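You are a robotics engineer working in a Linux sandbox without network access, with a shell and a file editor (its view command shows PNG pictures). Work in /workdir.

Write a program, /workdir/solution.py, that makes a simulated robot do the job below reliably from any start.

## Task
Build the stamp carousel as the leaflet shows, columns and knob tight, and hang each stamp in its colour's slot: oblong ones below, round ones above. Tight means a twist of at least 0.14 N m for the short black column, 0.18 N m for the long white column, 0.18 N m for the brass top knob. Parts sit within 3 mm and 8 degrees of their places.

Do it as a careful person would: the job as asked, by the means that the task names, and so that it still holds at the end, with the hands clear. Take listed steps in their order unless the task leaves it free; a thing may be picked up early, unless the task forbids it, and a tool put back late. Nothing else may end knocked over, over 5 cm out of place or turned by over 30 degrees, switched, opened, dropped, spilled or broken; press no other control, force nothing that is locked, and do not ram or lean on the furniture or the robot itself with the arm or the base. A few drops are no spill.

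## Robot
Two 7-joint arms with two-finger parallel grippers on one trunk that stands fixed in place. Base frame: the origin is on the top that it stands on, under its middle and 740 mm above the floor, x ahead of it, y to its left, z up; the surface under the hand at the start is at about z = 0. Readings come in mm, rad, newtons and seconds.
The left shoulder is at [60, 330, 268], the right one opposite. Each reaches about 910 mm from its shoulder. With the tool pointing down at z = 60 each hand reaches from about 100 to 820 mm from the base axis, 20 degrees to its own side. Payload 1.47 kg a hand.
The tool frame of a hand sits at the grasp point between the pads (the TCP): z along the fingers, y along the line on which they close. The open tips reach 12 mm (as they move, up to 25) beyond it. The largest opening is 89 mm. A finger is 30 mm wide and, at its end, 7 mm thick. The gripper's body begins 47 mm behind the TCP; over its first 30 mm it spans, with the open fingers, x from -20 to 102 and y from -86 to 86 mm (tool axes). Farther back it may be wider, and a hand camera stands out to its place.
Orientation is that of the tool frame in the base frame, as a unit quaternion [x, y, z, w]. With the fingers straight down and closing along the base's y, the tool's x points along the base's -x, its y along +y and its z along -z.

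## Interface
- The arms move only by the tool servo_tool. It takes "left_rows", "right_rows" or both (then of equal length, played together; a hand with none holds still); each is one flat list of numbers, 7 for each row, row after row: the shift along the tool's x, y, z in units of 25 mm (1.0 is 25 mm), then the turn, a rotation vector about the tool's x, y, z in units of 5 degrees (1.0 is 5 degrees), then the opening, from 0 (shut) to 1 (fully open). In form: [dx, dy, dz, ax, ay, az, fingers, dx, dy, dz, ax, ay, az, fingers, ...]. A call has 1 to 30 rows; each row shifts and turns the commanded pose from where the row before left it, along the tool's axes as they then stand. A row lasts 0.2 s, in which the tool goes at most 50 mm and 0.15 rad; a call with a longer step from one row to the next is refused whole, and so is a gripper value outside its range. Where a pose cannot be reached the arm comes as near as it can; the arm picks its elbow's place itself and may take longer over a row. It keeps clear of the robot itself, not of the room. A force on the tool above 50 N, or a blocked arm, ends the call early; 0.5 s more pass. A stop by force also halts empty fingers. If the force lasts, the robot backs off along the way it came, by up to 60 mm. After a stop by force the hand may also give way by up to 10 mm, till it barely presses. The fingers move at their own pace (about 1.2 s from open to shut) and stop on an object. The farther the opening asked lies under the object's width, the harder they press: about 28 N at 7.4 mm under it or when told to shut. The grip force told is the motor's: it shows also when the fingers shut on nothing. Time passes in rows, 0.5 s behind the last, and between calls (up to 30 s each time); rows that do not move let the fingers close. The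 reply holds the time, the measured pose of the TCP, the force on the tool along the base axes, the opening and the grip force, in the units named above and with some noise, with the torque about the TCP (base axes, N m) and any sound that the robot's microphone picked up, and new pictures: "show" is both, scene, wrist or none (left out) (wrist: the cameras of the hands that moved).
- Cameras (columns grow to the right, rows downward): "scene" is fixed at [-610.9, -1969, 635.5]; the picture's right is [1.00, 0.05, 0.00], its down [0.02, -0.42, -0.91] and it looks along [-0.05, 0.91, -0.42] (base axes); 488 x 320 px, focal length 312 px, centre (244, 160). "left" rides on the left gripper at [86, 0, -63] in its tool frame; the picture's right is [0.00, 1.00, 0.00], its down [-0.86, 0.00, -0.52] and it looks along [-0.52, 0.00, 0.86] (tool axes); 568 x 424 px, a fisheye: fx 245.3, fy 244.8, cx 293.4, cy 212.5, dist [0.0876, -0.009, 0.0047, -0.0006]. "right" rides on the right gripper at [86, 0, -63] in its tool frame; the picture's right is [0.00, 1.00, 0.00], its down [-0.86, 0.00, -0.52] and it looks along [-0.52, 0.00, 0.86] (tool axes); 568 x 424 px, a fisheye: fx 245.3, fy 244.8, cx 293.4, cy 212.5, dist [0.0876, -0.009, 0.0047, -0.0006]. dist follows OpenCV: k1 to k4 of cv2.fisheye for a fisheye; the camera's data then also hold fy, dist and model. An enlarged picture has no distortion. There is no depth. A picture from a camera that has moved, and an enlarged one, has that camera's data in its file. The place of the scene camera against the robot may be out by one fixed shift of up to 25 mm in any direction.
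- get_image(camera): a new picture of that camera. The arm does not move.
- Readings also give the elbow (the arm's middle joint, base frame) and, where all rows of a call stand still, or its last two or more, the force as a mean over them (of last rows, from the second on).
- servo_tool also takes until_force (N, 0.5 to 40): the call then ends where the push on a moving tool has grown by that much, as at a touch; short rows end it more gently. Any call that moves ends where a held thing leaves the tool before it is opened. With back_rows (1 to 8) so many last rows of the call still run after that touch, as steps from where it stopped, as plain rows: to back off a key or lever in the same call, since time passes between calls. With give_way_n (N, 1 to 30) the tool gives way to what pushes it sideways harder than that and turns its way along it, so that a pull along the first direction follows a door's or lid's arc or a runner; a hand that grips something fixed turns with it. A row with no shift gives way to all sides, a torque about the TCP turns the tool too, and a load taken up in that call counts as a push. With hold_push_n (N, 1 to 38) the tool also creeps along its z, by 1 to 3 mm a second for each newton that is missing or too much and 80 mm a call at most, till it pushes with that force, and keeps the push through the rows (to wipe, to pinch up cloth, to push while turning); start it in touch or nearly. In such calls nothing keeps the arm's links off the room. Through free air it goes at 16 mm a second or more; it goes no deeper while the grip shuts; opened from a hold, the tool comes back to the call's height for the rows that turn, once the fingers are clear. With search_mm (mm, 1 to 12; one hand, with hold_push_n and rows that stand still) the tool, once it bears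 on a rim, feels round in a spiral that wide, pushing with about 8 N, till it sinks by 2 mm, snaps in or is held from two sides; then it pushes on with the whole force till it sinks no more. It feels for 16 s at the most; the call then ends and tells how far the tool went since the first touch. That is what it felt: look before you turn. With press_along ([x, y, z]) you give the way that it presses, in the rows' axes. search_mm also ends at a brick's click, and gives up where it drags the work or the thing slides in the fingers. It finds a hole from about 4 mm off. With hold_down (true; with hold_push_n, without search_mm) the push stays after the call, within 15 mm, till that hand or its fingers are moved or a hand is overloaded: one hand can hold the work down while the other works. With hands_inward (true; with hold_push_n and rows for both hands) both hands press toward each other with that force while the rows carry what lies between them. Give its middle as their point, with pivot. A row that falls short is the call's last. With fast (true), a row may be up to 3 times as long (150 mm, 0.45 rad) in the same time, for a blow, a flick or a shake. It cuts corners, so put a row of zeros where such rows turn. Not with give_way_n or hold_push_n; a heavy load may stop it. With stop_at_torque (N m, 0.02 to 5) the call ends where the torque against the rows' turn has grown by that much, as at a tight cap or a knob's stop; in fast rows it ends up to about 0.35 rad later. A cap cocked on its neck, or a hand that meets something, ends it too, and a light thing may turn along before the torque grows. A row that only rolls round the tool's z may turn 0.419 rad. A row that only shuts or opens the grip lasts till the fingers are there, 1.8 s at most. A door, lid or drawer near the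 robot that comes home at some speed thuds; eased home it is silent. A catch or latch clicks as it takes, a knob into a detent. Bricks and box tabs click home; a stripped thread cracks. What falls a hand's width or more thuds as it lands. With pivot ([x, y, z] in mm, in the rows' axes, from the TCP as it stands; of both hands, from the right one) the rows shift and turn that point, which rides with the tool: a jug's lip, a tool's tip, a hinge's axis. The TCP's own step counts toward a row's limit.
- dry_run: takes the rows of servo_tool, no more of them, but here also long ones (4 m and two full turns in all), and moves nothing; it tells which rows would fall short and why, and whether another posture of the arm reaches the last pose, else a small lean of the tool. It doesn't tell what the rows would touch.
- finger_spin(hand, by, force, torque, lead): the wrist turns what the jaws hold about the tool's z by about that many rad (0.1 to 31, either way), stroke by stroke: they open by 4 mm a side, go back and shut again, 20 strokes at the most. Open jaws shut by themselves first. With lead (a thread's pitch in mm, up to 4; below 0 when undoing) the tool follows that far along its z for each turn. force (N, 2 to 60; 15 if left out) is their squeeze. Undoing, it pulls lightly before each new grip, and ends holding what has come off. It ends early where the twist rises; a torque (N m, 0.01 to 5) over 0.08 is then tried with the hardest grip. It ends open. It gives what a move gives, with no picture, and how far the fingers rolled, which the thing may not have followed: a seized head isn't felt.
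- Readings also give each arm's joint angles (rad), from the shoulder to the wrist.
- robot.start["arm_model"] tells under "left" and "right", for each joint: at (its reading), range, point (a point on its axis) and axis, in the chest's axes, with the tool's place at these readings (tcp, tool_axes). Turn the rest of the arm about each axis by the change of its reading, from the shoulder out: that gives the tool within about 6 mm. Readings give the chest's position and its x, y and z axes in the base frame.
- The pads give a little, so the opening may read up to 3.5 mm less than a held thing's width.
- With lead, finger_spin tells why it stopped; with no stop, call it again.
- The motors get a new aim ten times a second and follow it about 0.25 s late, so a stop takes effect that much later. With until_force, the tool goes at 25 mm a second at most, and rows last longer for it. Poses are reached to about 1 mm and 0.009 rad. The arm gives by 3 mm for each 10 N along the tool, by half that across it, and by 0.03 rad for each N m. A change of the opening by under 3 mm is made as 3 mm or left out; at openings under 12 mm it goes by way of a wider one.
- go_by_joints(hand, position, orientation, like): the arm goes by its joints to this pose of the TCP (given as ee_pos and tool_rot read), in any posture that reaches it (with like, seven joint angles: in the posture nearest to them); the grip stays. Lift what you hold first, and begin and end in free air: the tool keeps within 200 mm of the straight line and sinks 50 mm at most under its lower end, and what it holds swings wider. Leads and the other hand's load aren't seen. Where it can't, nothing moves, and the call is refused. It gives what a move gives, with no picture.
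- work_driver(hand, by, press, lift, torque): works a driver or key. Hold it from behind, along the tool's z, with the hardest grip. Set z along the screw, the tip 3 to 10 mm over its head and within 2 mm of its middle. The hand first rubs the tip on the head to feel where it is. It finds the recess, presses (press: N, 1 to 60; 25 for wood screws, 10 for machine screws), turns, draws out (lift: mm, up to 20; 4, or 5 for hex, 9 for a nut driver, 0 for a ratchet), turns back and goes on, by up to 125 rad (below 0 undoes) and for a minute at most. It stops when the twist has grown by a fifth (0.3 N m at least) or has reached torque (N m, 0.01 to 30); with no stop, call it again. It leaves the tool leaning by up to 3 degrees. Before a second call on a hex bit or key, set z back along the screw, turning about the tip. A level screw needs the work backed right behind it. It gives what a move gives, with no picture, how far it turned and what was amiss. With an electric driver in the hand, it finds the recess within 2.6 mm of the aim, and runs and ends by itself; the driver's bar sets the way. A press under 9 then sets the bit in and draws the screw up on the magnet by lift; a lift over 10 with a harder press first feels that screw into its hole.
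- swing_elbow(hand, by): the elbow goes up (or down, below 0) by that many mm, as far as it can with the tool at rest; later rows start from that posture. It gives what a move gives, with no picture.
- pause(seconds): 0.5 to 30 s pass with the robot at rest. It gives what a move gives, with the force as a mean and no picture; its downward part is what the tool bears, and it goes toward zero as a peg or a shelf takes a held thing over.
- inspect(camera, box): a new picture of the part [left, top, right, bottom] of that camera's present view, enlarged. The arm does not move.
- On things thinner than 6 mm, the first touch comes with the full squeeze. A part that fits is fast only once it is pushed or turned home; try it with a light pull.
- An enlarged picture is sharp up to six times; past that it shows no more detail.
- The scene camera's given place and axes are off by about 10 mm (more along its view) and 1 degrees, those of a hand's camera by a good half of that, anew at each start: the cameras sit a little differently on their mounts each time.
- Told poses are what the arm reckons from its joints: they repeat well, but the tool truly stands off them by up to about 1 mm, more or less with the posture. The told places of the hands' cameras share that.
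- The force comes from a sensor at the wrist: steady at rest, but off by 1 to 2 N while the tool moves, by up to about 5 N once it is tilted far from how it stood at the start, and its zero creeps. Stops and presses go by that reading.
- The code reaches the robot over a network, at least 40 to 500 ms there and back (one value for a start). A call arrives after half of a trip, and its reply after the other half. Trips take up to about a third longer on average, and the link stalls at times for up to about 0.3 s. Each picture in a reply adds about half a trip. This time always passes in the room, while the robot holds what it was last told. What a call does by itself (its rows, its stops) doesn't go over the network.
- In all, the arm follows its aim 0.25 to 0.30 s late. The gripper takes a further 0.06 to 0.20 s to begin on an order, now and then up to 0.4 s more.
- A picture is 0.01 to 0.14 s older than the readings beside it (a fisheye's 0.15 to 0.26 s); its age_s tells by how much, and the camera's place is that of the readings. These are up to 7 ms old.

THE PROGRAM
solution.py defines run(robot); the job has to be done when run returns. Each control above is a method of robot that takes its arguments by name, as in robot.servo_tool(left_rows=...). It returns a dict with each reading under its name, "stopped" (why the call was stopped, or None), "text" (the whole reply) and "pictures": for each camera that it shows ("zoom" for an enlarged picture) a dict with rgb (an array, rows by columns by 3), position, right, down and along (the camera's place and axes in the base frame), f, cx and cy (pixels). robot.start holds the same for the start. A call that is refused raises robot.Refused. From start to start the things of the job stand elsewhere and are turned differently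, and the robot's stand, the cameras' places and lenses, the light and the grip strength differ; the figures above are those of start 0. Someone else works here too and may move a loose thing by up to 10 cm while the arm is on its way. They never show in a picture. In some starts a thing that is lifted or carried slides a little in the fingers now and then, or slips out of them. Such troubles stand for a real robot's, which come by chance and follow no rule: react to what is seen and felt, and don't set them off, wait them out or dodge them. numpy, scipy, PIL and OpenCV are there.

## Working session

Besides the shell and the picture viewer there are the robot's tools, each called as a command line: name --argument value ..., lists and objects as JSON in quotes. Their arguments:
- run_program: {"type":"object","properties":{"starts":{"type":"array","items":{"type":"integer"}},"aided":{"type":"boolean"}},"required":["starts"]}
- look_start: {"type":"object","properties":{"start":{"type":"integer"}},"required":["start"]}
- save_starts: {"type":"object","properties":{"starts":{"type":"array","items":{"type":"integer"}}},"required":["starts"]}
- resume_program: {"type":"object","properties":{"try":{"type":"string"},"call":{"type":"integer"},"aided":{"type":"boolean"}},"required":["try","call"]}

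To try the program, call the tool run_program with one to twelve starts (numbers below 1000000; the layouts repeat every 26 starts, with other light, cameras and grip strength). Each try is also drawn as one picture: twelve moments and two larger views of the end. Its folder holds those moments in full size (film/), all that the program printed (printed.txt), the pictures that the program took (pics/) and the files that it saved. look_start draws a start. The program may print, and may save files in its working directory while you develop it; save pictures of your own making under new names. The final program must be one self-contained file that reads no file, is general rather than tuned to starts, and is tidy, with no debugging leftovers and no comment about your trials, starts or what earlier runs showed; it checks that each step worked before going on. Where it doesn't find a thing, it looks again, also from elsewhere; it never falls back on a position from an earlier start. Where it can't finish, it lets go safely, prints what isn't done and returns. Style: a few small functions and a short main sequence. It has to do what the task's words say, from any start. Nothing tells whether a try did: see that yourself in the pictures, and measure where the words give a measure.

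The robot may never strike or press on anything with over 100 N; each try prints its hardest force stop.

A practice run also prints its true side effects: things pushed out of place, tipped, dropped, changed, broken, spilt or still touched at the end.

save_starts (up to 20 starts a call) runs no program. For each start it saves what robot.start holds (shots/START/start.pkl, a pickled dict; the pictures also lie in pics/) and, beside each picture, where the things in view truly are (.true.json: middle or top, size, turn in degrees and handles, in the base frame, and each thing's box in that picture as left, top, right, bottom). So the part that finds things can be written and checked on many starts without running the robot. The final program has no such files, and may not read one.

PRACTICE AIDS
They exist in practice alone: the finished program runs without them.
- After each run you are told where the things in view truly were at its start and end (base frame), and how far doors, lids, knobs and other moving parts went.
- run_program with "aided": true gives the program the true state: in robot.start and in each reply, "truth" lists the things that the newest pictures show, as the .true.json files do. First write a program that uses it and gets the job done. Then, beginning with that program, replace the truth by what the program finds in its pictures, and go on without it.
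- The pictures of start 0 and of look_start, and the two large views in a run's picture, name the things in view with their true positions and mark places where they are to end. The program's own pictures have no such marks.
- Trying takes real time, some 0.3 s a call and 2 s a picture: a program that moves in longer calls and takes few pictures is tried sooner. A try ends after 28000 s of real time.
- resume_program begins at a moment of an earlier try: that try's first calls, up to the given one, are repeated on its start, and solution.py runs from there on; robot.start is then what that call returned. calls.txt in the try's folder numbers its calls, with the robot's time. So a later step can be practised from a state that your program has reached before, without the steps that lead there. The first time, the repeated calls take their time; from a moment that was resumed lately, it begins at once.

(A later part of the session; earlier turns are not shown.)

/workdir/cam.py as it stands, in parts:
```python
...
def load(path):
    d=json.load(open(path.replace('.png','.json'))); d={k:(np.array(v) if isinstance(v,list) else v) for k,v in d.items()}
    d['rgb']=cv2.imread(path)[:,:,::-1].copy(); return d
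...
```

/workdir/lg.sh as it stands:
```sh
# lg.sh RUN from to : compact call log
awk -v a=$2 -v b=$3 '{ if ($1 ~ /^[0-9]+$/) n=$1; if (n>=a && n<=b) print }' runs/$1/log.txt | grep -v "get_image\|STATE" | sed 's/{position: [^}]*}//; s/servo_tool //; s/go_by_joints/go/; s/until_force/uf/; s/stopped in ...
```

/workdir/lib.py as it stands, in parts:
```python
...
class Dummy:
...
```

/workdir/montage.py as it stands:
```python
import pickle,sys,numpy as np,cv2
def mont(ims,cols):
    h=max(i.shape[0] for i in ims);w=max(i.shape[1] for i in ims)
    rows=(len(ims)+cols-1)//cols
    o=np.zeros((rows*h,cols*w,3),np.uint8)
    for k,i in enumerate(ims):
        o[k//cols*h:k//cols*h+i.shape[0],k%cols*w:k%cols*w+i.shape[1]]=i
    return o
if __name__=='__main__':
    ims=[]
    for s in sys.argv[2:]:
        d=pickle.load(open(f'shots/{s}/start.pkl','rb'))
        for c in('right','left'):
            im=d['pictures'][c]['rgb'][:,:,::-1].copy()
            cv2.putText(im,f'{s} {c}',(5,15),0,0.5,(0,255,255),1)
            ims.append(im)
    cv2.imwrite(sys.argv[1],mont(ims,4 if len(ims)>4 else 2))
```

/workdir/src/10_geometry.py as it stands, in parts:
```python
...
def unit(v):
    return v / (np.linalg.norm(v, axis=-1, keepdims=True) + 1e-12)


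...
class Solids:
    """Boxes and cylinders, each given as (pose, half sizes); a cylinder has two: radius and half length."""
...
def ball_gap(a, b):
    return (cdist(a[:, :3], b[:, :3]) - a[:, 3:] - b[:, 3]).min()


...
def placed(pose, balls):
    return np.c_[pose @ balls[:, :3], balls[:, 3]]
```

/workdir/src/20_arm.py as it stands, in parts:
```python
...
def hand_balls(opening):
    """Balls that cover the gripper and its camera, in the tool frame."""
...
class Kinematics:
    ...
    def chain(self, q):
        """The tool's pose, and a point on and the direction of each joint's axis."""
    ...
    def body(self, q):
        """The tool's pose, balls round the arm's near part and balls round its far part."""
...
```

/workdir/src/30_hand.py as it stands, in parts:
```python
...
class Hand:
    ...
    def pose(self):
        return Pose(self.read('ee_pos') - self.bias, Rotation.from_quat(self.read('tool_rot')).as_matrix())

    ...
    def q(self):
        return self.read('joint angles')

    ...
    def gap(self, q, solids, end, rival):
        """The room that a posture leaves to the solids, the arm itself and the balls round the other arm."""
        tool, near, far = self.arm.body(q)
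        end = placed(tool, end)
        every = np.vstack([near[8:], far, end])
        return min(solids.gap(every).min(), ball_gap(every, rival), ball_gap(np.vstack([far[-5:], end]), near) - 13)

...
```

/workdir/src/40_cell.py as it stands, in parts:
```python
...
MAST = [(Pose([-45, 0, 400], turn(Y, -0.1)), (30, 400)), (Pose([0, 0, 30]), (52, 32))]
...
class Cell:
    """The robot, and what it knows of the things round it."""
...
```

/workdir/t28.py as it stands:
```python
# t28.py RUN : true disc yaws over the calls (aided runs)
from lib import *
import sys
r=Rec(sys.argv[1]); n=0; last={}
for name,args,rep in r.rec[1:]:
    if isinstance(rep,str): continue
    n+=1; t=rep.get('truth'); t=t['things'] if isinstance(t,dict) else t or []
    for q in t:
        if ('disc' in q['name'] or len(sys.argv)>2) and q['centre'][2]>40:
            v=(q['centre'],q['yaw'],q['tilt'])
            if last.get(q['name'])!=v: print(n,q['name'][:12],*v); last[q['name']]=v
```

```bash
cd /workdir; for r in 033_start34 033_start35; do python3 t28.py $r | tail -n +3 | tr '\n' ';' | sed 's/ slotte//g; s/\.0//g'; echo; grep -A4 "finger_spin" runs/$r/log.txt | grep "^[0-9]" | grep -v "n: *1,\|get_image" | sed 's/ j\[[^]]*\]//; s/servo_tool//; s/ F\[[^]]*\]//; s/: /:/g; s/by:31,force:15,//; s/the twist at.*/twist/; s/d:\[0.0,0.0,0.0\],//' | cut -c1-150; done; W=200 sh lg.sh 033_start31 236 253
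```

```text
117 large [317, 11, 143] -88 0;118 large [318, 12, 94] -88 0;170 large [317, 12, 94] -88 0;325 large [318, 12, 94] -88 0;332 large [317, 12, 94] -88 0;345 large [317, 12, 94] -87 0;422 small [549, 429, 93] 42 0;423 small [465, 182, 224] -21 0;424 small [314, 9, 233] -84 0;425 small [315, 11, 233] -84 0;427 small [316, 13, 233] -84 0;428 small [316, 12, 208] -84 0;429 small [317, 12, 184] -84 0;451 large [318, 12, 94] -87 0;451 small [318, 12, 184] -84 0;456 large [318, 12, 94] -85 0;456 small [318, 12, 184] -89 0;458 large [318, 12, 94] -87 0;458 small [318, 12, 184] -90 0;459 large [318, 12, 94] -88 0;459 small [318, 12, 184] -92 0;603 small [318, 12, 184] -91 0;612 small [318, 12, 184] -92 0;
95 251.5 finger_spin R {torque:0.35,lead:1.25} p[317.6,11.9,88.7] T[0.0,0.05,-0.01] w38.9 fingers rolled:17.802 strokes:7
96 298.5 finger_spin R {torque:0.35,lead:1.25} p[317.5,11.4,86.8] T[0.01,0.03,-0.01] w38.9 fingers rolled:6.842 strokes:5 stopped:twist
98 301.8  R {n:3,o:0,w:[0.0,0.0,2.0]} p[317.5,11.5,86.8] T[0.07,0.02,0.37] w25.7
173 527.0 finger_spin R {torque:0.35,lead:1.25} p[317.4,12.3,176.7] T[0.04,0.04,0.0] w38.9 fingers rolled:17.104 strokes:6
174 574.5 finger_spin R {torque:0.35,lead:1.25} p[317.8,12.5,175.0] T[0.04,0.04,0.0] w38.9 fingers rolled:7.732 strokes:5 stopped:twist
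176 577.7  R {n:3,o:0,w:[0.0,0.0,2.0]} p[317.9,12.7,175.0] T[0.07,0.06,0.34] w25.9
454 1126.7 finger_spin L {torque:0.25,lead:1.25} p[316.8,11.9,231.9] T[-0.01,-0.05,0.0] w48.0 fingers rolled:17.802 strokes:7
455 1190.5 finger_spin L {torque:0.25,lead:1.25} p[317.2,12.1,228.6] T[-0.03,0.0,0.0] w48.0 fingers rolled:15.708 strokes:6
456 1235.4 finger_spin L {torque:0.25,lead:1.25} p[318.5,12.1,227.1] T[0.0,0.03,0.0] w48.0 fingers rolled:3.578 strokes:5 stopped:twist
458 1238.6  L {n:3,o:0,w:[0.0,0.0,2.0]} p[318.6,12.1,227.1] T[0.0,-0.01,0.2] w31.9
459 1240.2  L {n:3,o:0,w:[0.0,0.0,2.0]} p[318.6,12.1,227.1] T[-0.02,0.02,0.31] w31.9
134 large [318, 110, 143] -83 1;137 large [317, 111, 143] -88 0;138 large [318, 112, 94] -88 0;189 large [317, 111, 94] -88 0;392 large [317, 111, 94] -87 0;393 large [317, 111, 94] -88 0;457 small [515, 448, 93] -140 0;458 small [309, 272, 334] -113 0;459 small [317, 107, 234] -84 0;460 small [317, 108, 234] -84 0;462 small [317, 108, 233] -84 0;463 small [317, 108, 208] -84 0;464 small [318, 111, 184] -86 0;486 small [317, 111, 184] -86 0;491 large [317, 111, 94] -87 0;491 small [317, 111, 184] -93 0;493 large [317, 111, 94] -88 0;493 small [317, 111, 184] -95 0;607 small [317, 111, 184] -96 0;
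94 251.6 finger_spin R {torque:0.35,lead:1.25} p[318.1,111.5,85.8] T[0.02,-0.06,0.01] w38.8 fingers rolled:17.802 strokes:7
95 298.2 finger_spin R {torque:0.35,lead:1.25} p[318.5,111.4,85.1] T[0.02,-0.01,0.0] w38.8 fingers rolled:6.772 strokes:5 stopped:twist
97 300.8  R {n:3,o:0,w:[0.0,0.0,2.0]} p[318.5,111.4,85.1] T[0.01,0.03,0.36] w26.0
188 519.1 finger_spin L {torque:0.35,lead:1.25} p[317.1,110.6,175.4] T[0.0,-0.04,-0.01] w38.8 fingers rolled:18.675 strokes:7
189 565.3 finger_spin L {torque:0.35,lead:1.25} p[317.1,111.5,174.3] T[-0.01,-0.04,0.0] w38.8 fingers rolled:6.336 strokes:5 stopped:twist
191 568.1  L {n:3,o:0,w:[0.0,0.0,2.0]} p[317.1,111.6,174.3] T[-0.01,-0.03,0.23] w26.0
489 1091.0 finger_spin R {torque:0.25,lead:1.25} p[318.3,110.8,231.7] T[0.09,0.02,-0.02] w48.0 fingers rolled:17.802 strokes:7
490 1153.7 finger_spin R {torque:0.25,lead:1.25} p[318.2,111.1,228.4] T[0.07,-0.05,-0.02] w48.0 fingers rolled:15.708 strokes:6
491 1190.0 finger_spin R {torque:0.25,lead:1.25} p[318.2,111.1,227.2] T[0.03,-0.05,-0.01] w48.0 fingers rolled:3.613 strokes:4 stopped:twist
493 1192.8  R {n:3,o:0,w:[0.0,0.0,2.0]} p[318.2,111.1,227.2] T[0.03,-0.02,0.2] w31.6
494 1194.1  R {n:3,o:0,w:[0.0,0.0,2.0]} p[318.2,111.3,227.2] T[0.09,-0.03,0.24] w31.6
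236 748.9 L {n:1,o:39} p[168.7,163.0,173.8] F[0.2,0.5,0.2] w38.9
# == check_seat long white column
239 752.7 L {n:3,d:[0.0,0.0,-78.0],o:39} p[167.7,162.6,252.6] F[-0.3,0.3,0.3] w38.9
# fit check_carousel large disc q0.68 d[-0.   0.3  0. ] w[ 0.   0.  -0.2] at[168.5 160.4  86. ]
# fit find_on_carousel long white column q0.64 d[ 0.1 -0.3 -0.6] w[0.2 0.1 0. ] at[168.4 160.3 101.4]
# == take red oblong stamp right at [ 151.4 -272.3    0. ] open 34 hold axis [-0.58, 0.0, -0.81] d 75
240 759.4 go L  p[197.9,545.3,356.3] F[0.0,0.2,0.1] w38.9 dq0.03 j[-0.97,-0.75,-0.02,2.3,-0.01,1.59,0.02]
241 761.0 R {n:1,o:34} p[309.7,-277.2,356.2] F[0.3,-0.3,0.5] w34.0
242 762.9 go R  p[174.9,-280.3,99.1] F[0.1,-0.8,-0.8] w34.0 dq0.01 j[-0.0,-0.51,0.01,2.94,0.23,1.31,0.26]
# fit check_target red oblong stamp q0.77 d[ 0.  -0.2  0. ] w[0.  0.  0.4] at[ 151.4 -272.5    0. ]
245 766.3 R {n:1,d:[0.1,-0.0,-0.1],o:34} p[175.4,-280.3,99.5] F[0.0,-0.8,-0.8] w34.0
246 768.2 R {uf:3,n:2,d:[0.0,0.0,32.3],o:34} p[163.9,-275.9,82.5] F[0.1,-0.5,-0.7] w34.0 right hand out of reach, approached as far as the arm can:row 2 (row 2:the arm would meet the robot's body; sho
# !! Trying again:the fingers touched something on their way to the red oblong stamp.
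# == back_off 
247 769.6 R {n:2,d:[-0.0,-0.0,-40.0],o:34} p[184.7,-285.2,115.0] F[0.0,-0.5,-0.6] w34.0
# == take red oblong stamp right at [ 151.4 -272.5    0. ] open 34 hold axis [-0.58, 0.0, -0.81] d 90
248 773.6 R {n:1,o:34} p[184.7,-285.2,114.8] F[0.1,-0.6,-0.5] w34.0
249 775.1 go R  p[176.6,-273.9,99.2] F[0.0,-0.5,-0.5] w34.0 dq0.01 j[0.15,-0.45,0.01,2.89,0.17,1.31,0.18]
# fit check_target red oblong stamp q0.74 d[-0.6  0.4  0. ] w[0. 0. 0.] at[ 150.8 -272.     0. ]
252 778.5 R {n:1,d:[-0.5,-0.4,0.4],o:34} p[176.3,-273.1,99.1] F[-0.2,-0.5,-0.5] w34.0
253 780.5 R {uf:3,n:2,d:[0.0,-0.0,32.3],o:34} p[161.5,-271.4,79.3] F[-0.2,-0.4,-0.7] w34.0 right hand out of reach, approached as far as the arm can:row 2 (row 2:the arm would meet the robot's body; s
# !! Trying again:the fingers touched something on their way to the red oblong stamp.
# == back_off 
```

```bash
cd /workdir; cat > t34.py <<'E'
from lib import *
import re
for d in sorted(glob.glob('runs/0[123]*')):
    if not os.path.exists(d+'/rec.pkl'): continue
    rec=pickle.load(open(d+'/rec.pkl','rb'))
    if not isinstance(rec[0],tuple) or 'arm_model' not in rec[0][2]: continue
    c=Cell(Dummy(rec[0][2])); n=0; lo=[]; seen=set()
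    def gaps(h,q):
        tool,near,far=h.arm.body(q); hb=hand_balls(round(h.width)); e=placed(tool,hb); D=cdist(e[:,:3],near[:,:3])-e[:,3:]-near[:,3]; i,j=np.unravel_index(D.argmin(),D.shape)
        return round(D.min()),hb[i].round().tolist(),int(j),round(ball_gap(far[-5:],near)),round(Solids(MAST).gap(np.vstack([e,far,near[8:]])).min()),round(float(q[3]),2)
    for name,args,rep in rec[1:]:
        if isinstance(rep,str):
            if name=='go_by_joints':
                h=c.hands[args['hand']=='right']; g=gaps(h,np.array(args['like']))
                if min(g[0],g[3],g[4])<60 and g[0] not in seen: print(d[5:],n,'refused',g); seen.add(g[0])
            continue
        n+=1
        if 'left_ee_pos' not in rep: continue
        c.reply=rep
        for h in c.hands:
            if h.name+'_rows' in args or args.get('hand')==h.name:
                g=gaps(h,h.q)
                if 'out of reach' in rep['text'] and 'other arm' not in rep['text']: print(d[5:],n,g,re.findall(r'\(row \d+: (.*)',rep['text'])[0][:75])
                else: lo.append((g,n,name[:2]))
    if lo and min(lo)[0][0]<50: print(d[5:],'least',min(lo))
E
python3 t34.py | cut -c1-190
```

```text
021_start5 120 refused (69, [82.0, 9.0, -68.0, 22.0], 2, -5, 113, 3.1)
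022_start6 177 refused (85, [0.0, 0.0, -135.0, 42.0], 6, 29, 21, 2.97)
023_start7 400 refused (374, [0.0, 56.0, -50.0, 13.0], 7, 285, 42, 2.06)
025_start7 112 (9, [84.0, 0.0, -92.0, 26.0], 4, 38, 131, 3.1) the arm would meet the robot's body; short by 4.0 mm and 0.0 rad)
025_start7 115 (13, [0.0, -52.0, -48.0, 13.0], 3, 13, 268, 3.16) the arm would meet the robot's body; short by 10.0 mm and 0.0 rad)
025_start7 118 (40, [0.0, 0.0, -135.0, 42.0], 7, 23, 146, 3.16) the arm would meet the robot's body; short by 10.0 mm and 0.0 rad)
025_start7 121 (2, [82.0, 9.0, -68.0, 22.0], 7, 100, 94, 2.85) the arm would meet the robot's body; short by 6.0 mm and 0.0 rad)
025_start7 124 (17, [0.0, -52.0, -48.0, 13.0], 5, 86, 244, 2.91) the arm would meet the robot's body; short by 11.0 mm and 0.0 rad)
025_start7 127 (35, [0.0, 17.0, -102.0, 38.0], 5, 70, 242, 2.93) the arm would meet the robot's body; short by 11.0 mm and 0.0 rad)
025_start7 140 (177, [0.0, -52.0, -48.0, 13.0], 3, 141, -22, 2.77) the arm would meet the robot's body; short by 12.0 mm and 0.0 rad)
025_start7 143 (136, [84.0, 0.0, -92.0, 26.0], 7, 147, -10, 2.74) the arm would meet the robot's body; short by 12.0 mm and 0.0 rad)
027_start33 least ((44, [82.0, -9.0, -68.0, 22.0], 7, 89, 144, 2.94), 228, 'se')
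030_start32 least ((21, [82.0, 9.0, -68.0, 22.0], 6, 94, 260, 2.93), 167, 'se')
032_start34 242 refused (140, [0.0, 0.0, -135.0, 42.0], 4, 26, 210, 3.09)
032_start34 least ((24, [82.0, 9.0, -68.0, 22.0], 2, 47, 123, 3.1), 139, 'se')
033_start31 246 (29, [-11.0, 20.0, 20.0, 4.0], 1, 71, 200, 2.99) the arm would meet the robot's body; short by 11.0 mm and 0.0 rad)
033_start31 253 (30, [-11.0, 20.0, 20.0, 4.0], 1, 83, 214, 2.96) the arm would meet the robot's body; short by 7.0 mm and 0.0 rad)
033_start31 260 (28, [-11.0, 20.0, 20.0, 4.0], 1, 70, 202, 2.99) the arm would meet the robot's body; short by 9.0 mm and 0.0 rad)
033_start31 267 (30, [-11.0, 20.0, 20.0, 4.0], 1, 83, 214, 2.96) the arm would meet the robot's body; short by 5.0 mm and 0.0 rad)
033_start31 274 (31, [-11.0, 20.0, 20.0, 4.0], 1, 84, 214, 2.96) the arm would meet the robot's body; short by 4.0 mm and 0.0 rad)
033_start31 281 (30, [-11.0, 20.0, 20.0, 4.0], 1, 83, 214, 2.96) the arm would meet the robot's body; short by 5.0 mm and 0.0 rad)
033_start31 288 (30, [-11.0, 20.0, 20.0, 4.0], 1, 82, 214, 2.96) the arm would meet the robot's body; short by 4.0 mm and 0.0 rad)
033_start31 295 (30, [-11.0, 20.0, 20.0, 4.0], 1, 84, 214, 2.96) the arm would meet the robot's body; short by 9.0 mm and 0.0 rad)
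033_start31 302 (29, [-11.0, 20.0, 20.0, 4.0], 1, 71, 201, 2.99) the arm would meet the robot's body; short by 10.0 mm and 0.0 rad)
033_start31 309 (30, [-11.0, 20.0, 20.0, 4.0], 1, 84, 214, 2.96) the arm would meet the robot's body; short by 8.0 mm and 0.0 rad)
033_start31 least ((20, [84.0, 0.0, -92.0, 26.0], 7, 70, 175, 2.88), 232, 'fi')
033_start34 least ((28, [82.0, 9.0, -68.0, 22.0], 3, 67, 192, 2.98), 473, 'se')
033_start35 least ((20, [82.0, 9.0, -68.0, 22.0], 6, 116, 241, 2.85), 581, 'se')
```

```bash
cd /workdir; cat > t34.py <<'E'
from lib import *
import re
lo=[]
for d in sorted(glob.glob('runs/0[123]*')):
    if not os.path.exists(d+'/rec.pkl'): continue
    rec=pickle.load(open(d+'/rec.pkl','rb'))
    if not isinstance(rec[0],tuple) or 'arm_model' not in rec[0][2]: continue
    c=Cell(Dummy(rec[0][2])); n=0; seen=set()
    def gaps(h,o):
        tool,_,far=h.arm.body(h.q); _,pts,_=o.arm.chain(o.q); sh=pts[1]
        axis=np.linspace(sh*[1,1,0],sh,60); line=tool@np.outer([20,0,-30,-60,-100,-140,-180],Z)
        return cdist(line,axis).min(1).round().astype(int).tolist()
    for name,args,rep in rec[1:]:
        if isinstance(rep,str): continue
        n+=1
        if 'left_ee_pos' not in rep: continue
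        c.reply=rep
        for h in c.hands:
            if h.name+'_rows' in args or args.get('hand')==h.name:
                if 'out of reach' in rep['text']:
                    o=h.other if 'other arm' in rep['text'] else h; g=gaps(h,o)
                    if min(g) not in seen: print(d[5:8],n,'own' if o is h else 'other',g,round(h.width),'y-dir',(h.pose.R.T@unit((o.arm.shoulder-h.pose.p)*[1,1,0])).round(1)); seen.add(min(g))
                else: lo.append((min(gaps(h,h)),d[5:],n,gaps(h,h),round(h.width)))
for x in sorted(lo)[:8]: print(x)
E
python3 t34.py | cut -c1-190
```

```text
023 395 other [225, 225, 225, 225, 226, 232, 245] 40 y-dir [ 0.8 -0.6  0. ]
023 401 other [192, 191, 191, 190, 189, 194, 206] 40 y-dir [ 0.7 -0.7 -0. ]
025 112 own [174, 174, 174, 174, 174, 174, 179] 30 y-dir [ 1. -0.  0.]
025 115 own [134, 134, 134, 133, 133, 133, 139] 30 y-dir [-0. -1. -0.]
025 118 own [146, 146, 146, 146, 147, 147, 153] 30 y-dir [-1.  0.  0.]
025 121 own [175, 175, 175, 175, 182, 197, 219] 30 y-dir [ 1. -0. -0.]
025 124 own [137, 137, 137, 138, 147, 165, 190] 30 y-dir [-0. -1.  0.]
025 127 own [116, 116, 116, 116, 127, 147, 175] 30 y-dir [-1.  0.  0.]
025 131 other [186, 186, 186, 186, 186, 186, 192] 30 y-dir [ 0.5 -0.9 -0. ]
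025 134 other [182, 182, 182, 182, 182, 182, 188] 30 y-dir [-0. -1.  0.]
025 137 other [202, 202, 202, 202, 210, 224, 244] 30 y-dir [-0. -1.  0.]
025 140 own [297, 297, 297, 297, 297, 297, 301] 30 y-dir [ 0.1 -1.  -0. ]
025 143 own [307, 307, 307, 307, 307, 307, 311] 30 y-dir [ 1. -0.  0.]
033 246 own [110, 117, 129, 142, 161, 181, 202] 34 y-dir [-0.5  0.8  0.4]
033 253 own [108, 117, 131, 147, 167, 189, 211] 34 y-dir [-0.7  0.6  0.5]
033 260 own [109, 116, 128, 142, 160, 180, 201] 34 y-dir [-0.5  0.8  0.4]
033 641 other [251, 251, 251, 252, 259, 271, 288] 22 y-dir [ 1.   0.2 -0. ]
(116, '033_start31', 298, [116, 124, 137, 151, 170, 190, 211], 34)
(117, '033_start31', 242, [117, 125, 138, 152, 171, 191, 212], 34)
(117, '033_start31', 301, [117, 125, 138, 152, 172, 192, 213], 34)
(118, '033_start31', 245, [118, 126, 139, 153, 172, 192, 213], 34)
(118, '033_start31', 256, [118, 126, 138, 152, 172, 192, 213], 34)
(118, '033_start31', 259, [118, 126, 139, 153, 172, 192, 213], 34)
(119, '033_start31', 294, [119, 129, 144, 159, 180, 202, 224], 34)
(119, '033_start31', 308, [119, 128, 143, 159, 180, 202, 224], 34)
```

```bash
cd /workdir; W=230 sh lg.sh 033_start35 306 317; W=200 sh lg.sh 033_start35 583 595 | grep -v " go "; W=330 sh lg.sh 033_start35 636 641; W=200 sh lg.sh 033_start34 320 332 | grep -v " go ";  W=200 sh lg.sh 033_start34 577 589 | grep -v " go "
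```

```text
# fit check_hold teal oblong stamp q0.71 d[-0.1  0.2  0.3] w[ 0.1 -1.3 -0.7] at[315.3 218.8  90.9]
# fit check_hold teal oblong stamp q0.75 d[-1.1  0.5  1. ] w[ 0.4 -0.4 -0.9] at[315.3 218.6  90.2]
# fit check_carousel large disc q0.63 d[-1.3 -0.5  0. ] w[ 0.   0.  -2.8] at[317.6 110.7  86. ]
307 733.4 L {n:1,d:[-0.7,3.8,-0.0],o:0,w:[0.0,0.0,4.0]} p[318.6,218.2,160.2] F[0.0,0.4,0.2] w22.0
308 735.3 L {uf:3,n:2,d:[0.0,0.0,31.0],o:0} p[318.2,218.6,128.9] F[0.3,0.3,0.4] w22.0
309 738.1 L {uf:4,n:13,d:[-30.5,-0.0,0.0],o:0} p[317.7,200.1,128.3] F[-0.8,0.4,0.4] w22.0 TOUCH10
310 739.3 L {n:3,d:[19.0,0.9,-0.9],o:0} p[319.5,219.5,129.7] F[0.1,0.0,0.2] w22.0
311 740.2 L {uf:3,n:1,d:[0.0,-2.5,0.0],o:0} p[317.4,218.9,129.3] F[0.0,0.1,0.2] w22.0
312 743.6 L {uf:4,n:13,d:[-30.5,-0.0,0.0],o:0} p[315.9,194.6,129.8] F[-2.7,0.0,0.8] w22.0 TOUCH13
313 745.1 L {n:4,d:[24.5,0.2,0.5],o:0} p[317.4,219.3,130.0] F[0.1,0.3,0.1] w22.0
314 745.9 L {uf:3,n:1,d:[-0.0,5.0,-0.0],o:0} p[322.2,219.5,129.5] F[0.3,0.3,0.1] w22.0
315 748.5 L {uf:4,n:13,d:[-30.5,-0.0,0.0],o:0} p[321.9,203.0,129.5] F[0.2,0.2,0.3] w22.0 TOUCH10
316 749.8 L {n:3,d:[16.0,-0.8,0.2],o:0} p[321.3,218.9,129.8] F[0.1,0.4,0.2] w22.0
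317 750.9 L {n:2,d:[-0.0,-2.5,-31.0],o:0} p[318.8,218.7,160.7] F[0.1,0.2,-0.1] w22.0
# !! Trying again:the teal oblong stamp does not go into its place.
# == back_off 
# fit check_hold yellow round stamp q0.80 d[-1.8 -0.1  0.2] w[0.1 0.2 2.7] at[328.1 200.2 179.8]
# fit check_hold yellow round stamp q0.85 d[-2.3 -0.   0.8] w[0.1 0.3 3.1] at[328.2 200.4 179.1]
# fit check_carousel small disc q0.62 d[-0.3 -2.1  0. ] w[0.  0.  0.6] at[318.4 108.8 176. ]
586 1324.5 R {n:1,d:[1.2,2.8,0.6],o:0,w:[0.0,0.0,-1.0]} p[322.9,203.3,254.0] F[-0.4,-0.6,-1.1] w22.0
587 1326.5 R {uf:3,n:2,d:[-14.1,-0.1,27.6],o:0} p[323.4,202.6,224.0] F[-0.4,-0.7,-0.7] w22.0
588 1330.2 R {uf:4,n:15,d:[26.6,17.2,13.7],o:0} p[321.0,169.1,223.4] F[-0.3,-0.4,-0.9] w22.0
589 1332.2 R {uf:2.5,n:8,d:[6.9,4.5,3.6],o:0} p[320.2,163.5,224.4] F[-0.1,0.1,-1.1] w22.0 TOUCH7
590 1333.3 R {uf:6,n:1,d:[-5.1,-0.4,8.6],o:0} p[320.0,164.7,213.8] F[-0.4,-0.6,-0.6] w22.0
591 1335.0 R {uf:2.5,n:4,d:[-2.7,-0.0,5.3],o:0} p[319.7,164.9,209.7] F[-0.4,-0.5,0.6] w22.0 TOUCH4
592 1336.3 R {n:1,o:31} p[320.0,164.1,209.3] F[0.0,-0.4,-0.8] w30.8
# == check_seat yellow round stamp
595 1338.9 R {n:2,d:[-0.0,0.0,-51.0],o:31} p[310.2,185.1,253.7] F[-0.3,-0.8,-1.7] w30.8
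# fit check_carousel small disc q0.71 d[ 0.2 -0.2  0. ] w[0.  0.  0.1] at[318.7 108.6 176. ]
# fit find_on_carousel yellow round stamp q0.71 d[-0.1  0.8 -0.2] w[ 0.7 -2.9 -3.6] at[322.1 161.  135.9]
# !! Trying again:the yellow round stamp does not sit right.
# == back_off 
636 1400.9 go R  p[253.8,-35.5,339.6] F[-1.0,-0.3,-0.8] w22.0 dq0.01 j[0.99,-0.43,0.0,2.13,-0.0,1.43,-0.79]
637 1402.8 go R  p[247.3,165.9,249.8] F[-0.5,-0.6,-0.6] w22.0 dq0.10 j[1.12,0.19,0.1,1.75,-0.02,1.2,-1.53]
# fit check_hold blue round stamp q0.76 d[-0.5 -0.1  1.1] w[-0.2 -1.7 -0. ] at[249.4 163.8 179.9]
# fit check_hold blue round stamp q0.76 d[-0.5 -0.2  1.1] w[-0.2 -1.9  1.1] at[249.5 163.7 179.8]
# fit check_carousel small disc q0.53 d[ 1.3 -2.7  0. ] w[ 0.   0.  -4.3] at[318.8 108.4 176. ]
640 1405.2 R {n:1,d:[-4.2,4.2,0.0],o:0,w:[-0.0,-0.0,4.0]} p[253.4,167.7,250.1] F[-0.4,-0.8,-0.5] w22.0
641 1406.7 R {uf:3,n:2,d:[-0.0,-0.1,31.0],o:0} p[253.4,168.1,229.2] F[-0.1,-0.5,-0.6] w22.0 right hand out of reach, approached as far as the arm can:row 2 (row 2:the arm would meet the other arm; short by 10.0 mm and 0.0 rad)
# !! Trying again:the blue round stamp does not go into its place.
# == back_off 
# fit check_hold blue oblong stamp q0.75 d[-1.3  0.2  0.9] w[-0.3  0.1  3.2] at[236.2  85.7  90.1]
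# fit check_hold blue oblong stamp q0.79 d[-2.5  0.4  1.8] w[-0.8  1.8  7.2] at[235.6  86.1  89. ]
# fit check_carousel large disc q0.63 d[-1.2 -0.7  0. ] w[ 0.   0.  -2.5] at[316.  13.  86.]
323 830.3 R {n:1,d:[0.3,3.5,0.1],o:0,w:[0.0,-0.0,-1.0]} p[240.6,88.0,163.2] F[0.1,-0.2,0.1] w21.6
324 832.5 R {uf:3,n:2,d:[-7.9,0.0,30.0],o:0} p[241.0,88.2,132.0] F[0.3,0.1,-0.3] w21.6
325 836.0 R {uf:4,n:13,d:[-29.5,-1.4,-7.8],o:0} p[261.4,66.1,131.5] F[-2.8,0.1,-0.7] w21.6
326 837.5 R {uf:2.5,n:8,d:[-8.7,-0.4,-2.3],o:0} p[261.6,66.0,131.3] F[-1.0,0.4,-0.4] w21.6 TOUCH3
327 838.8 R {uf:6,n:1,d:[-1.8,0.1,9.9],o:0} p[260.3,67.4,123.7] F[-3.4,-1.5,3.6] w21.6
328 840.3 R {uf:2.5,n:4,d:[-1.5,0.0,5.8],o:0} p[260.1,67.5,122.0] F[-2.1,0.8,0.1] w21.6 TOUCH3
329 841.6 R {n:1,o:31} p[261.3,68.5,122.1] F[-2.4,1.0,0.4] w30.7
# == check_seat blue oblong stamp
332 845.0 R {n:2,d:[-0.0,0.0,-51.0],o:31} p[271.9,58.6,172.2] F[0.1,0.0,0.4] w30.7
# fit check_carousel large disc q0.58 d[-0.3 -0.2  0. ] w[0.  0.  1.3] at[315.7  12.8  86. ]
# fit find_on_carousel blue oblong stamp q0.79 d[-1.   0.1  0. ] w[-2.2 -2.9 -5.2] at[258.3  70.1  46.1]
# !! Trying again:the blue oblong stamp does not sit right.
# == back_off 
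# fit check_hold blue round stamp q0.89 d[-1.7 -0.1  1.5] w[-0.  -0.2 -1.1] at[240.8  57.6 178.7]
# fit check_hold blue round stamp q0.89 d[-2.1 -0.2  1.9] w[-0.1 -0.1 -1.3] at[240.8  57.5 178.3]
# fit check_carousel small disc q0.65 d[ 1.6 -0.5  0. ] w[ 0.   0.  -0.1] at[318.4  11.6 176. ]
580 1446.6 R {n:1,d:[1.5,0.2,0.8],o:0} p[238.2,58.5,253.8] F[0.7,0.6,0.5] w22.1
581 1448.8 R {uf:3,n:2,d:[-14.0,-0.0,27.6],o:0} p[239.2,58.8,223.1] F[0.5,0.6,0.5] w22.1
582 1452.7 R {uf:4,n:15,d:[26.6,17.2,13.5],o:0} p[269.1,41.6,223.7] F[0.5,0.4,0.7] w22.1
583 1455.1 R {uf:2.5,n:8,d:[6.9,4.5,3.5],o:0} p[272.6,39.0,223.6] F[0.2,0.7,0.6] w22.1 TOUCH7
584 1456.5 R {uf:6,n:1,d:[-5.1,-0.3,8.6],o:0} p[271.6,39.8,213.7] F[0.6,0.5,0.7] w22.1
585 1458.4 R {uf:2.5,n:4,d:[-2.7,0.0,5.3],o:0} p[271.5,39.7,210.0] F[0.4,0.0,1.3] w22.1 TOUCH4
586 1460.0 R {n:1,o:31} p[271.5,39.8,210.0] F[0.4,0.4,0.8] w30.7
# == check_seat blue round stamp
589 1463.2 R {n:2,d:[-0.0,-0.0,-51.0],o:31} p[248.9,40.0,255.3] F[0.8,0.9,0.6] w30.7
# fit check_carousel small disc q0.74 d[-0.   0.2  0. ] w[0.  0.  0.1] at[318.4  11.8 176. ]
# fit find_on_carousel blue round stamp q0.91 d[ 0.5 -0.3 -0.2] w[ 0.8 -3.1  4.8] at[273.   39.8 135.9]
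# !! Trying again:the blue round stamp does not sit right.
# == back_off 
```

```bash
cd /workdir && wc -l src/* && cat src/00_head.py src/10_geometry.py src/15_things.py
```

```text
   12 src/00_head.py
  144 src/10_geometry.py
  137 src/15_things.py
   91 src/20_arm.py
  229 src/25_vision.py
  231 src/30_hand.py
   80 src/40_cell.py
  310 src/50_find.py
  207 src/60_plan.py
  199 src/70_steps.py
   71 src/80_main.py
 1711 total
from contextlib import suppress
from functools import lru_cache
from itertools import islice, product

import cv2
import numpy as np
from scipy.optimize import least_squares
from scipy.sparse.csgraph import dijkstra
from scipy.spatial.distance import cdist
from scipy.spatial.transform import Rotation


# ---------------------------------------------------------------- geometry

X, Y, Z = np.eye(3)
RANDOM = np.random.default_rng(0)


class Trouble(Exception):
    """A step did not work out and has to be planned anew."""


class NoWay(Trouble):
    """An arm cannot get to a posture."""


def turn(axis, angle):
    x, y, z = axis
    k = np.array([[0, -z, y], [z, 0, -x], [-y, x, 0]])
    return np.eye(3) + np.sin(angle) * k + (1 - np.cos(angle)) * k @ k


def rotvec(matrix):
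    return Rotation.from_matrix(matrix).as_rotvec()


def from_rotvec(vector):
    return Rotation.from_rotvec(vector).as_matrix()


def unit(v):
    return v / (np.linalg.norm(v, axis=-1, keepdims=True) + 1e-12)


def heading(angle):
    return np.array([np.cos(angle), np.sin(angle), 0.0])


def circle(count):
    return np.array([heading(2 * np.pi * k / count) for k in range(count)])


def bearing(v):
    return np.arctan2(v[1], v[0])


def wrap(angle, period=2 * np.pi):
    return (angle + period / 2) % period - period / 2


def frame(z, x):
    """Axes with the given z, and an x as near as can be to the given one."""
    y = unit(np.cross(z, x))
    return np.stack([np.cross(y, unit(z)), y, unit(z)], 1)


def down(yaw):
    """Tool axes with the fingers straight down and the camera toward yaw."""
    return frame(-Z, heading(yaw))


class Pose:
    def __init__(self, p=(0, 0, 0), R=np.eye(3)):
        self.p, self.R = np.array(p, float), R

    def __matmul__(self, other):
        if isinstance(other, Pose):
            return Pose(self.p + self.R @ other.p, self.R @ other.R)
        return np.asarray(other) @ self.R.T + self.p

    def __add__(self, shift):
        return Pose(self.p + shift, self.R)

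    def __sub__(self, shift):
        return Pose(self.p - shift, self.R)

    def inverse(self):
        return Pose(-self.R.T @ self.p, self.R.T)

    def nudged(self, shift, spin=(0, 0, 0)):
        """Shifted along and turned about its own axes."""
        return self @ Pose(shift, from_rotvec(spin))

    @property
    def yaw(self):
        return bearing(self.R[:, 0])

    @property
    def axis(self):
        return self.R[:, 2]


def upright(position, yaw=0.0):
    return Pose(position, turn(Z, yaw))


def apart(a, b):
    """The distance between two points as seen from above."""
    return np.hypot(*(a - b)[:2])


def alike(a, b):
    return np.linalg.norm(a.p - b.p) < 30 and np.linalg.norm(rotvec(a.R.T @ b.R)) < 0.6


class Solids:
    """Boxes and cylinders, each given as (pose, half sizes); a cylinder has two: radius and half length."""

    def __init__(self, items):
        self.p = np.array([pose.p for pose, _ in items])[:, None]
        self.R = np.array([pose.R for pose, _ in items])
        self.half = np.array([[h[0], h[-2] if len(h) == 3 else 1e6, h[-1]] for _, h in items])[:, None]
        self.round = np.array([len(h) == 2 for _, h in items])[:, None]

    def gap(self, balls):
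        """The distance of each ball (x, y, z, radius) from the nearest solid."""
        local = np.abs((balls[:, :3] - self.p) @ self.R)
        local[..., 0] = np.where(self.round, np.hypot(local[..., 0], local[..., 1]), local[..., 0])
        out = local - self.half
        distance = np.linalg.norm(np.maximum(out, 0), axis=2) + np.minimum(out.max(2), 0)
        return distance.min(0) - balls[:, 3]

    def hide(self, points, eye):
        """For each solid and point, whether the solid stands between the point and the eye."""
        start, way = (eye - self.p) @ self.R, (points - eye) @ self.R + 1e-9
        middle, spread = -start / way, self.half / np.abs(way)
        first, last = (middle - spread).max(2), (middle + spread).min(2)
        square = (way[..., :2] ** 2).sum(2)
        middle = -(start[..., :2] * way[..., :2]).sum(2) / square
        spread = middle ** 2 + (self.half[..., 0] ** 2 - (start[..., :2] ** 2).sum(2)) / square
        spread = np.where(self.round, np.sqrt(np.maximum(spread, 0)), np.inf)
        return np.minimum(np.minimum(last, middle + spread), 0.997) > np.maximum(np.maximum(first, middle - spread), 0)


def ball_gap(a, b):
    return (cdist(a[:, :3], b[:, :3]) - a[:, 3:] - b[:, 3]).min()


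def ball_row(a, b, radius, count):
    return np.c_[np.linspace(a, b, count), np.full(count, radius)]


def placed(pose, balls):
    return np.c_[pose @ balls[:, :3], balls[:, 3]]


# ---------------------------------------------------------------- the things of the job

LOWER_COLOURS = 'red', 'orange', 'yellow', 'green', 'teal', 'blue', 'purple', 'black'
UPPER_COLOURS = 'red', 'white', 'green', 'yellow', 'blue', 'black'
LYING = frame(X, Z)


class Part:
    """A convex piece of a thing, in the thing's frame."""

    def __init__(self, colour, corners, is_round=True):
        self.colour, self.corners = colour, corners
        low, high = corners.min(0), corners.max(0)
        self.middle, half = (low + high) / 2, (high - low) / 2
        self.half = half[::2] if is_round else half
        spread = corners[np.linspace(0, len(corners) - 1, 19).astype(int)] - self.middle
        self.probes = self.middle + np.vstack([0.75 * spread, 0.35 * spread[::4]])


def turned(colour, *profile, at=0):
    """A part of round section, from its (radius, height) pairs."""
    ring = circle(48 if profile[0][0] > 40 else 24)
    return Part(colour, at + np.vstack([radius * ring + height * Z for radius, height in profile]))


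class Kind:
    """A thing's shape, standing on its origin with z up, and how it is gripped."""

    def __init__(self, parts, main, tips, width, marks=(), notches=(), labels=(), sides=(), rests=(Pose(),), turns=1):
        self.parts, self.main = parts, parts[main]
        self.marks, self.notches, self.labels = list(marks), list(notches), list(labels)
        self.telling = {0, main, -1} | {k for k, part in enumerate(parts) if part.colour == 'steel'}
        self.tips, self.width = tips, width  # from above: the fingertips' height and what they close on
        self.sides = sides  # the heights at which it can be taken from the side
        self.rests, self.turns = rests, turns  # how it may lie on the table, the usual way first
        self.height = max(part.corners[:, 2].max() for part in parts)
        self.radius = max(np.hypot(*part.corners[:, :2].T).max() for part in parts)
        self.is_plate = self.radius > 50
        self.balls = np.vstack([covering(part) for part in parts])


def covering(part):
    """Balls that fill out a part, for keeping it clear of things while it is carried."""
    half = part.half
    if len(half) == 3:
        return np.array([[x, y, part.middle[2], half[2]] for x in (-4, 4) for y in np.linspace(-14, 14, 4)])
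    if half[0] > 40:
        return np.array([[*(r * heading(a) + part.middle), 4] for r in (half[0] - 4, 0.6 * half[0])
                         for a in np.linspace(0, 2 * np.pi, 32, endpoint=False)])
    radius = min(half)
    if half[0] > 1.2 * radius:
        return np.array([[*((half[0] - radius) * heading(a) + part.middle), radius] for a in np.arange(6) * np.pi / 3])
    end = (half[1] - radius) * Z
    return ball_row(part.middle - end, part.middle + end, radius, int(end[2] / radius * 1.5) + 2)


def column_kind(colour, length):
    parts = [turned(colour, (12.7, 0), (12.7, length)), turned('steel', (3.6, length), (3.6, length + 24))]
    return Kind(parts, 0, length - 24, 26, sides=[at for at in (14, 21, 6, 0, 30, 37) if at < length - 40],
                rests=[Pose(12.6 * Z, LYING), Pose()])


def disc_kind(radius, colours):
    slots = {colour: 2 * np.pi * k / len(colours) for k, colour in enumerate(colours)}
    dots = [turned(colour, (7.2, 3.1), (7.2, 3.2), at=(radius - 37) * heading(a)) for colour, a in slots.items()]
    notch = np.array([(radius - x, y, 3.1) for x in (3, 22) for y in (-6.2, 6.2)])
    kind = Kind([turned('grey', (radius, 0), (radius, 3)), turned('grey', (15.8, 3), (15.8, 15))], 0, 5.5, 31,
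                marks=dots, notches=[Part('not grey', notch @ turn(Z, a).T) for a in slots.values()], turns=48)
    kind.slots, kind.hook = slots, radius - 18  # where a stamp hangs
    return kind


def cuboid(colour, *spans):
    return Part(colour, np.array(list(product(*spans)), float), is_round=False)


def stamp_kind(colour, oblong):
    """The label of an oblong stamp faces its x."""
    labels = [cuboid('paper', (9.6, 9.9), (-21, 21), (2, 15.4))] if oblong else []
    if oblong:
        block = cuboid('wood', (-9.5, 9.5), (-20.7, 20.7), (2.3, 15.8))
        lying = [Pose(10 * Z, LYING), Pose(21 * Z, turn(Y, 0.2) @ frame(X, Y))]
    else:
        block, lying = turned('wood', (13.5, 0), (13.5, 15)), [Pose(13.5 * Z, turn(Y, 0.05) @ LYING)]
    head = turned(colour, (5, 40), (8.5, 42), (10.3, 45), (11, 50), (11, 56), (10, 60), (7.5, 63.3), (3.5, 65))
    return Kind([block, turned(colour, (4.3, 15), (4.3, 40)), head], 2, 44, 22, labels=labels, sides=(10, 4, 16),
                rests=[Pose(), *lying], turns=24 if oblong else 1)


BASE = Kind([turned('black', (75, 0), (75, 9)), turned('black', (16, 12), (16, 24)),
             turned('steel', (4, 24), (4, 33))], 0, 0, 0)
KNOB = Kind([turned('yellow', (12, 0), (12, 10)), turned('yellow', (12, 10), (15.6, 11.3), (15.6, 25), (11.2, 29.8))], 1, 11, 32,
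            sides=(-6,), rests=[Pose(), Pose(16 * Z, LYING)])


class Thing:
    def __init__(self, name, kind, support=None, seat=Pose(), twist=0.0, keyed=False):
        self.name, self.kind = name, kind
        self.support, self.seat = support, seat  # what it belongs on, and its pose in that thing's frame
        self.twist, self.keyed = twist, keyed  # the twist that it must hold, and whether it must face a given way
        self.hangs = seat.p[2] < 0
        self.pose, self.last_seen = None, None  # the pose is None while it is lost or held
        self.seated, self.tight = support is None, not twist
        self.label = 0.0  # how sure it is that an oblong stamp's label is where its pose says

    @property
    def place(self):
        return self.support.pose @ self.seat

    @property
    def mounted(self):
        """Whether it is on the carousel, well seated or not."""
        return self.pose.p[2] > 22.5

    def rests_on(self, other):
        return self is other or bool(self.support and self.support.rests_on(other))

    def solids(self, pose=None, parts=None):
        return [((pose or self.pose) @ Pose(part.middle), part.half) for part in parts or self.kind.parts]


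def stamps_for(disc, oblong):
    return [Thing(f'{colour} {"oblong" if oblong else "round"} stamp', stamp_kind(colour, oblong), disc,
                  upright(disc.kind.hook * heading(angle) - 40 * Z, angle), keyed=oblong)
            for colour, angle in disc.kind.slots.items()]


def job_list(base):
    """The things to be fitted, in the leaflet's order."""
    short = Thing('short black column', column_kind('black', 62), base, Pose(24 * Z), twist=0.14)
    large = Thing('large disc', disc_kind(91.5, LOWER_COLOURS), base, upright(86 * Z, np.radians(-88)), keyed=True)
    long = Thing('long white column', column_kind('white', 74), large, Pose(16 * Z), twist=0.18)
    small = Thing('small disc', disc_kind(66.5, UPPER_COLOURS), large, upright(90 * Z, np.radians(4)), keyed=True)
    knob = Thing('brass knob', KNOB, small, Pose(16 * Z), twist=0.18)
    return [short, large, long, *stamps_for(large, True), small, knob, *stamps_for(small, False)]
```

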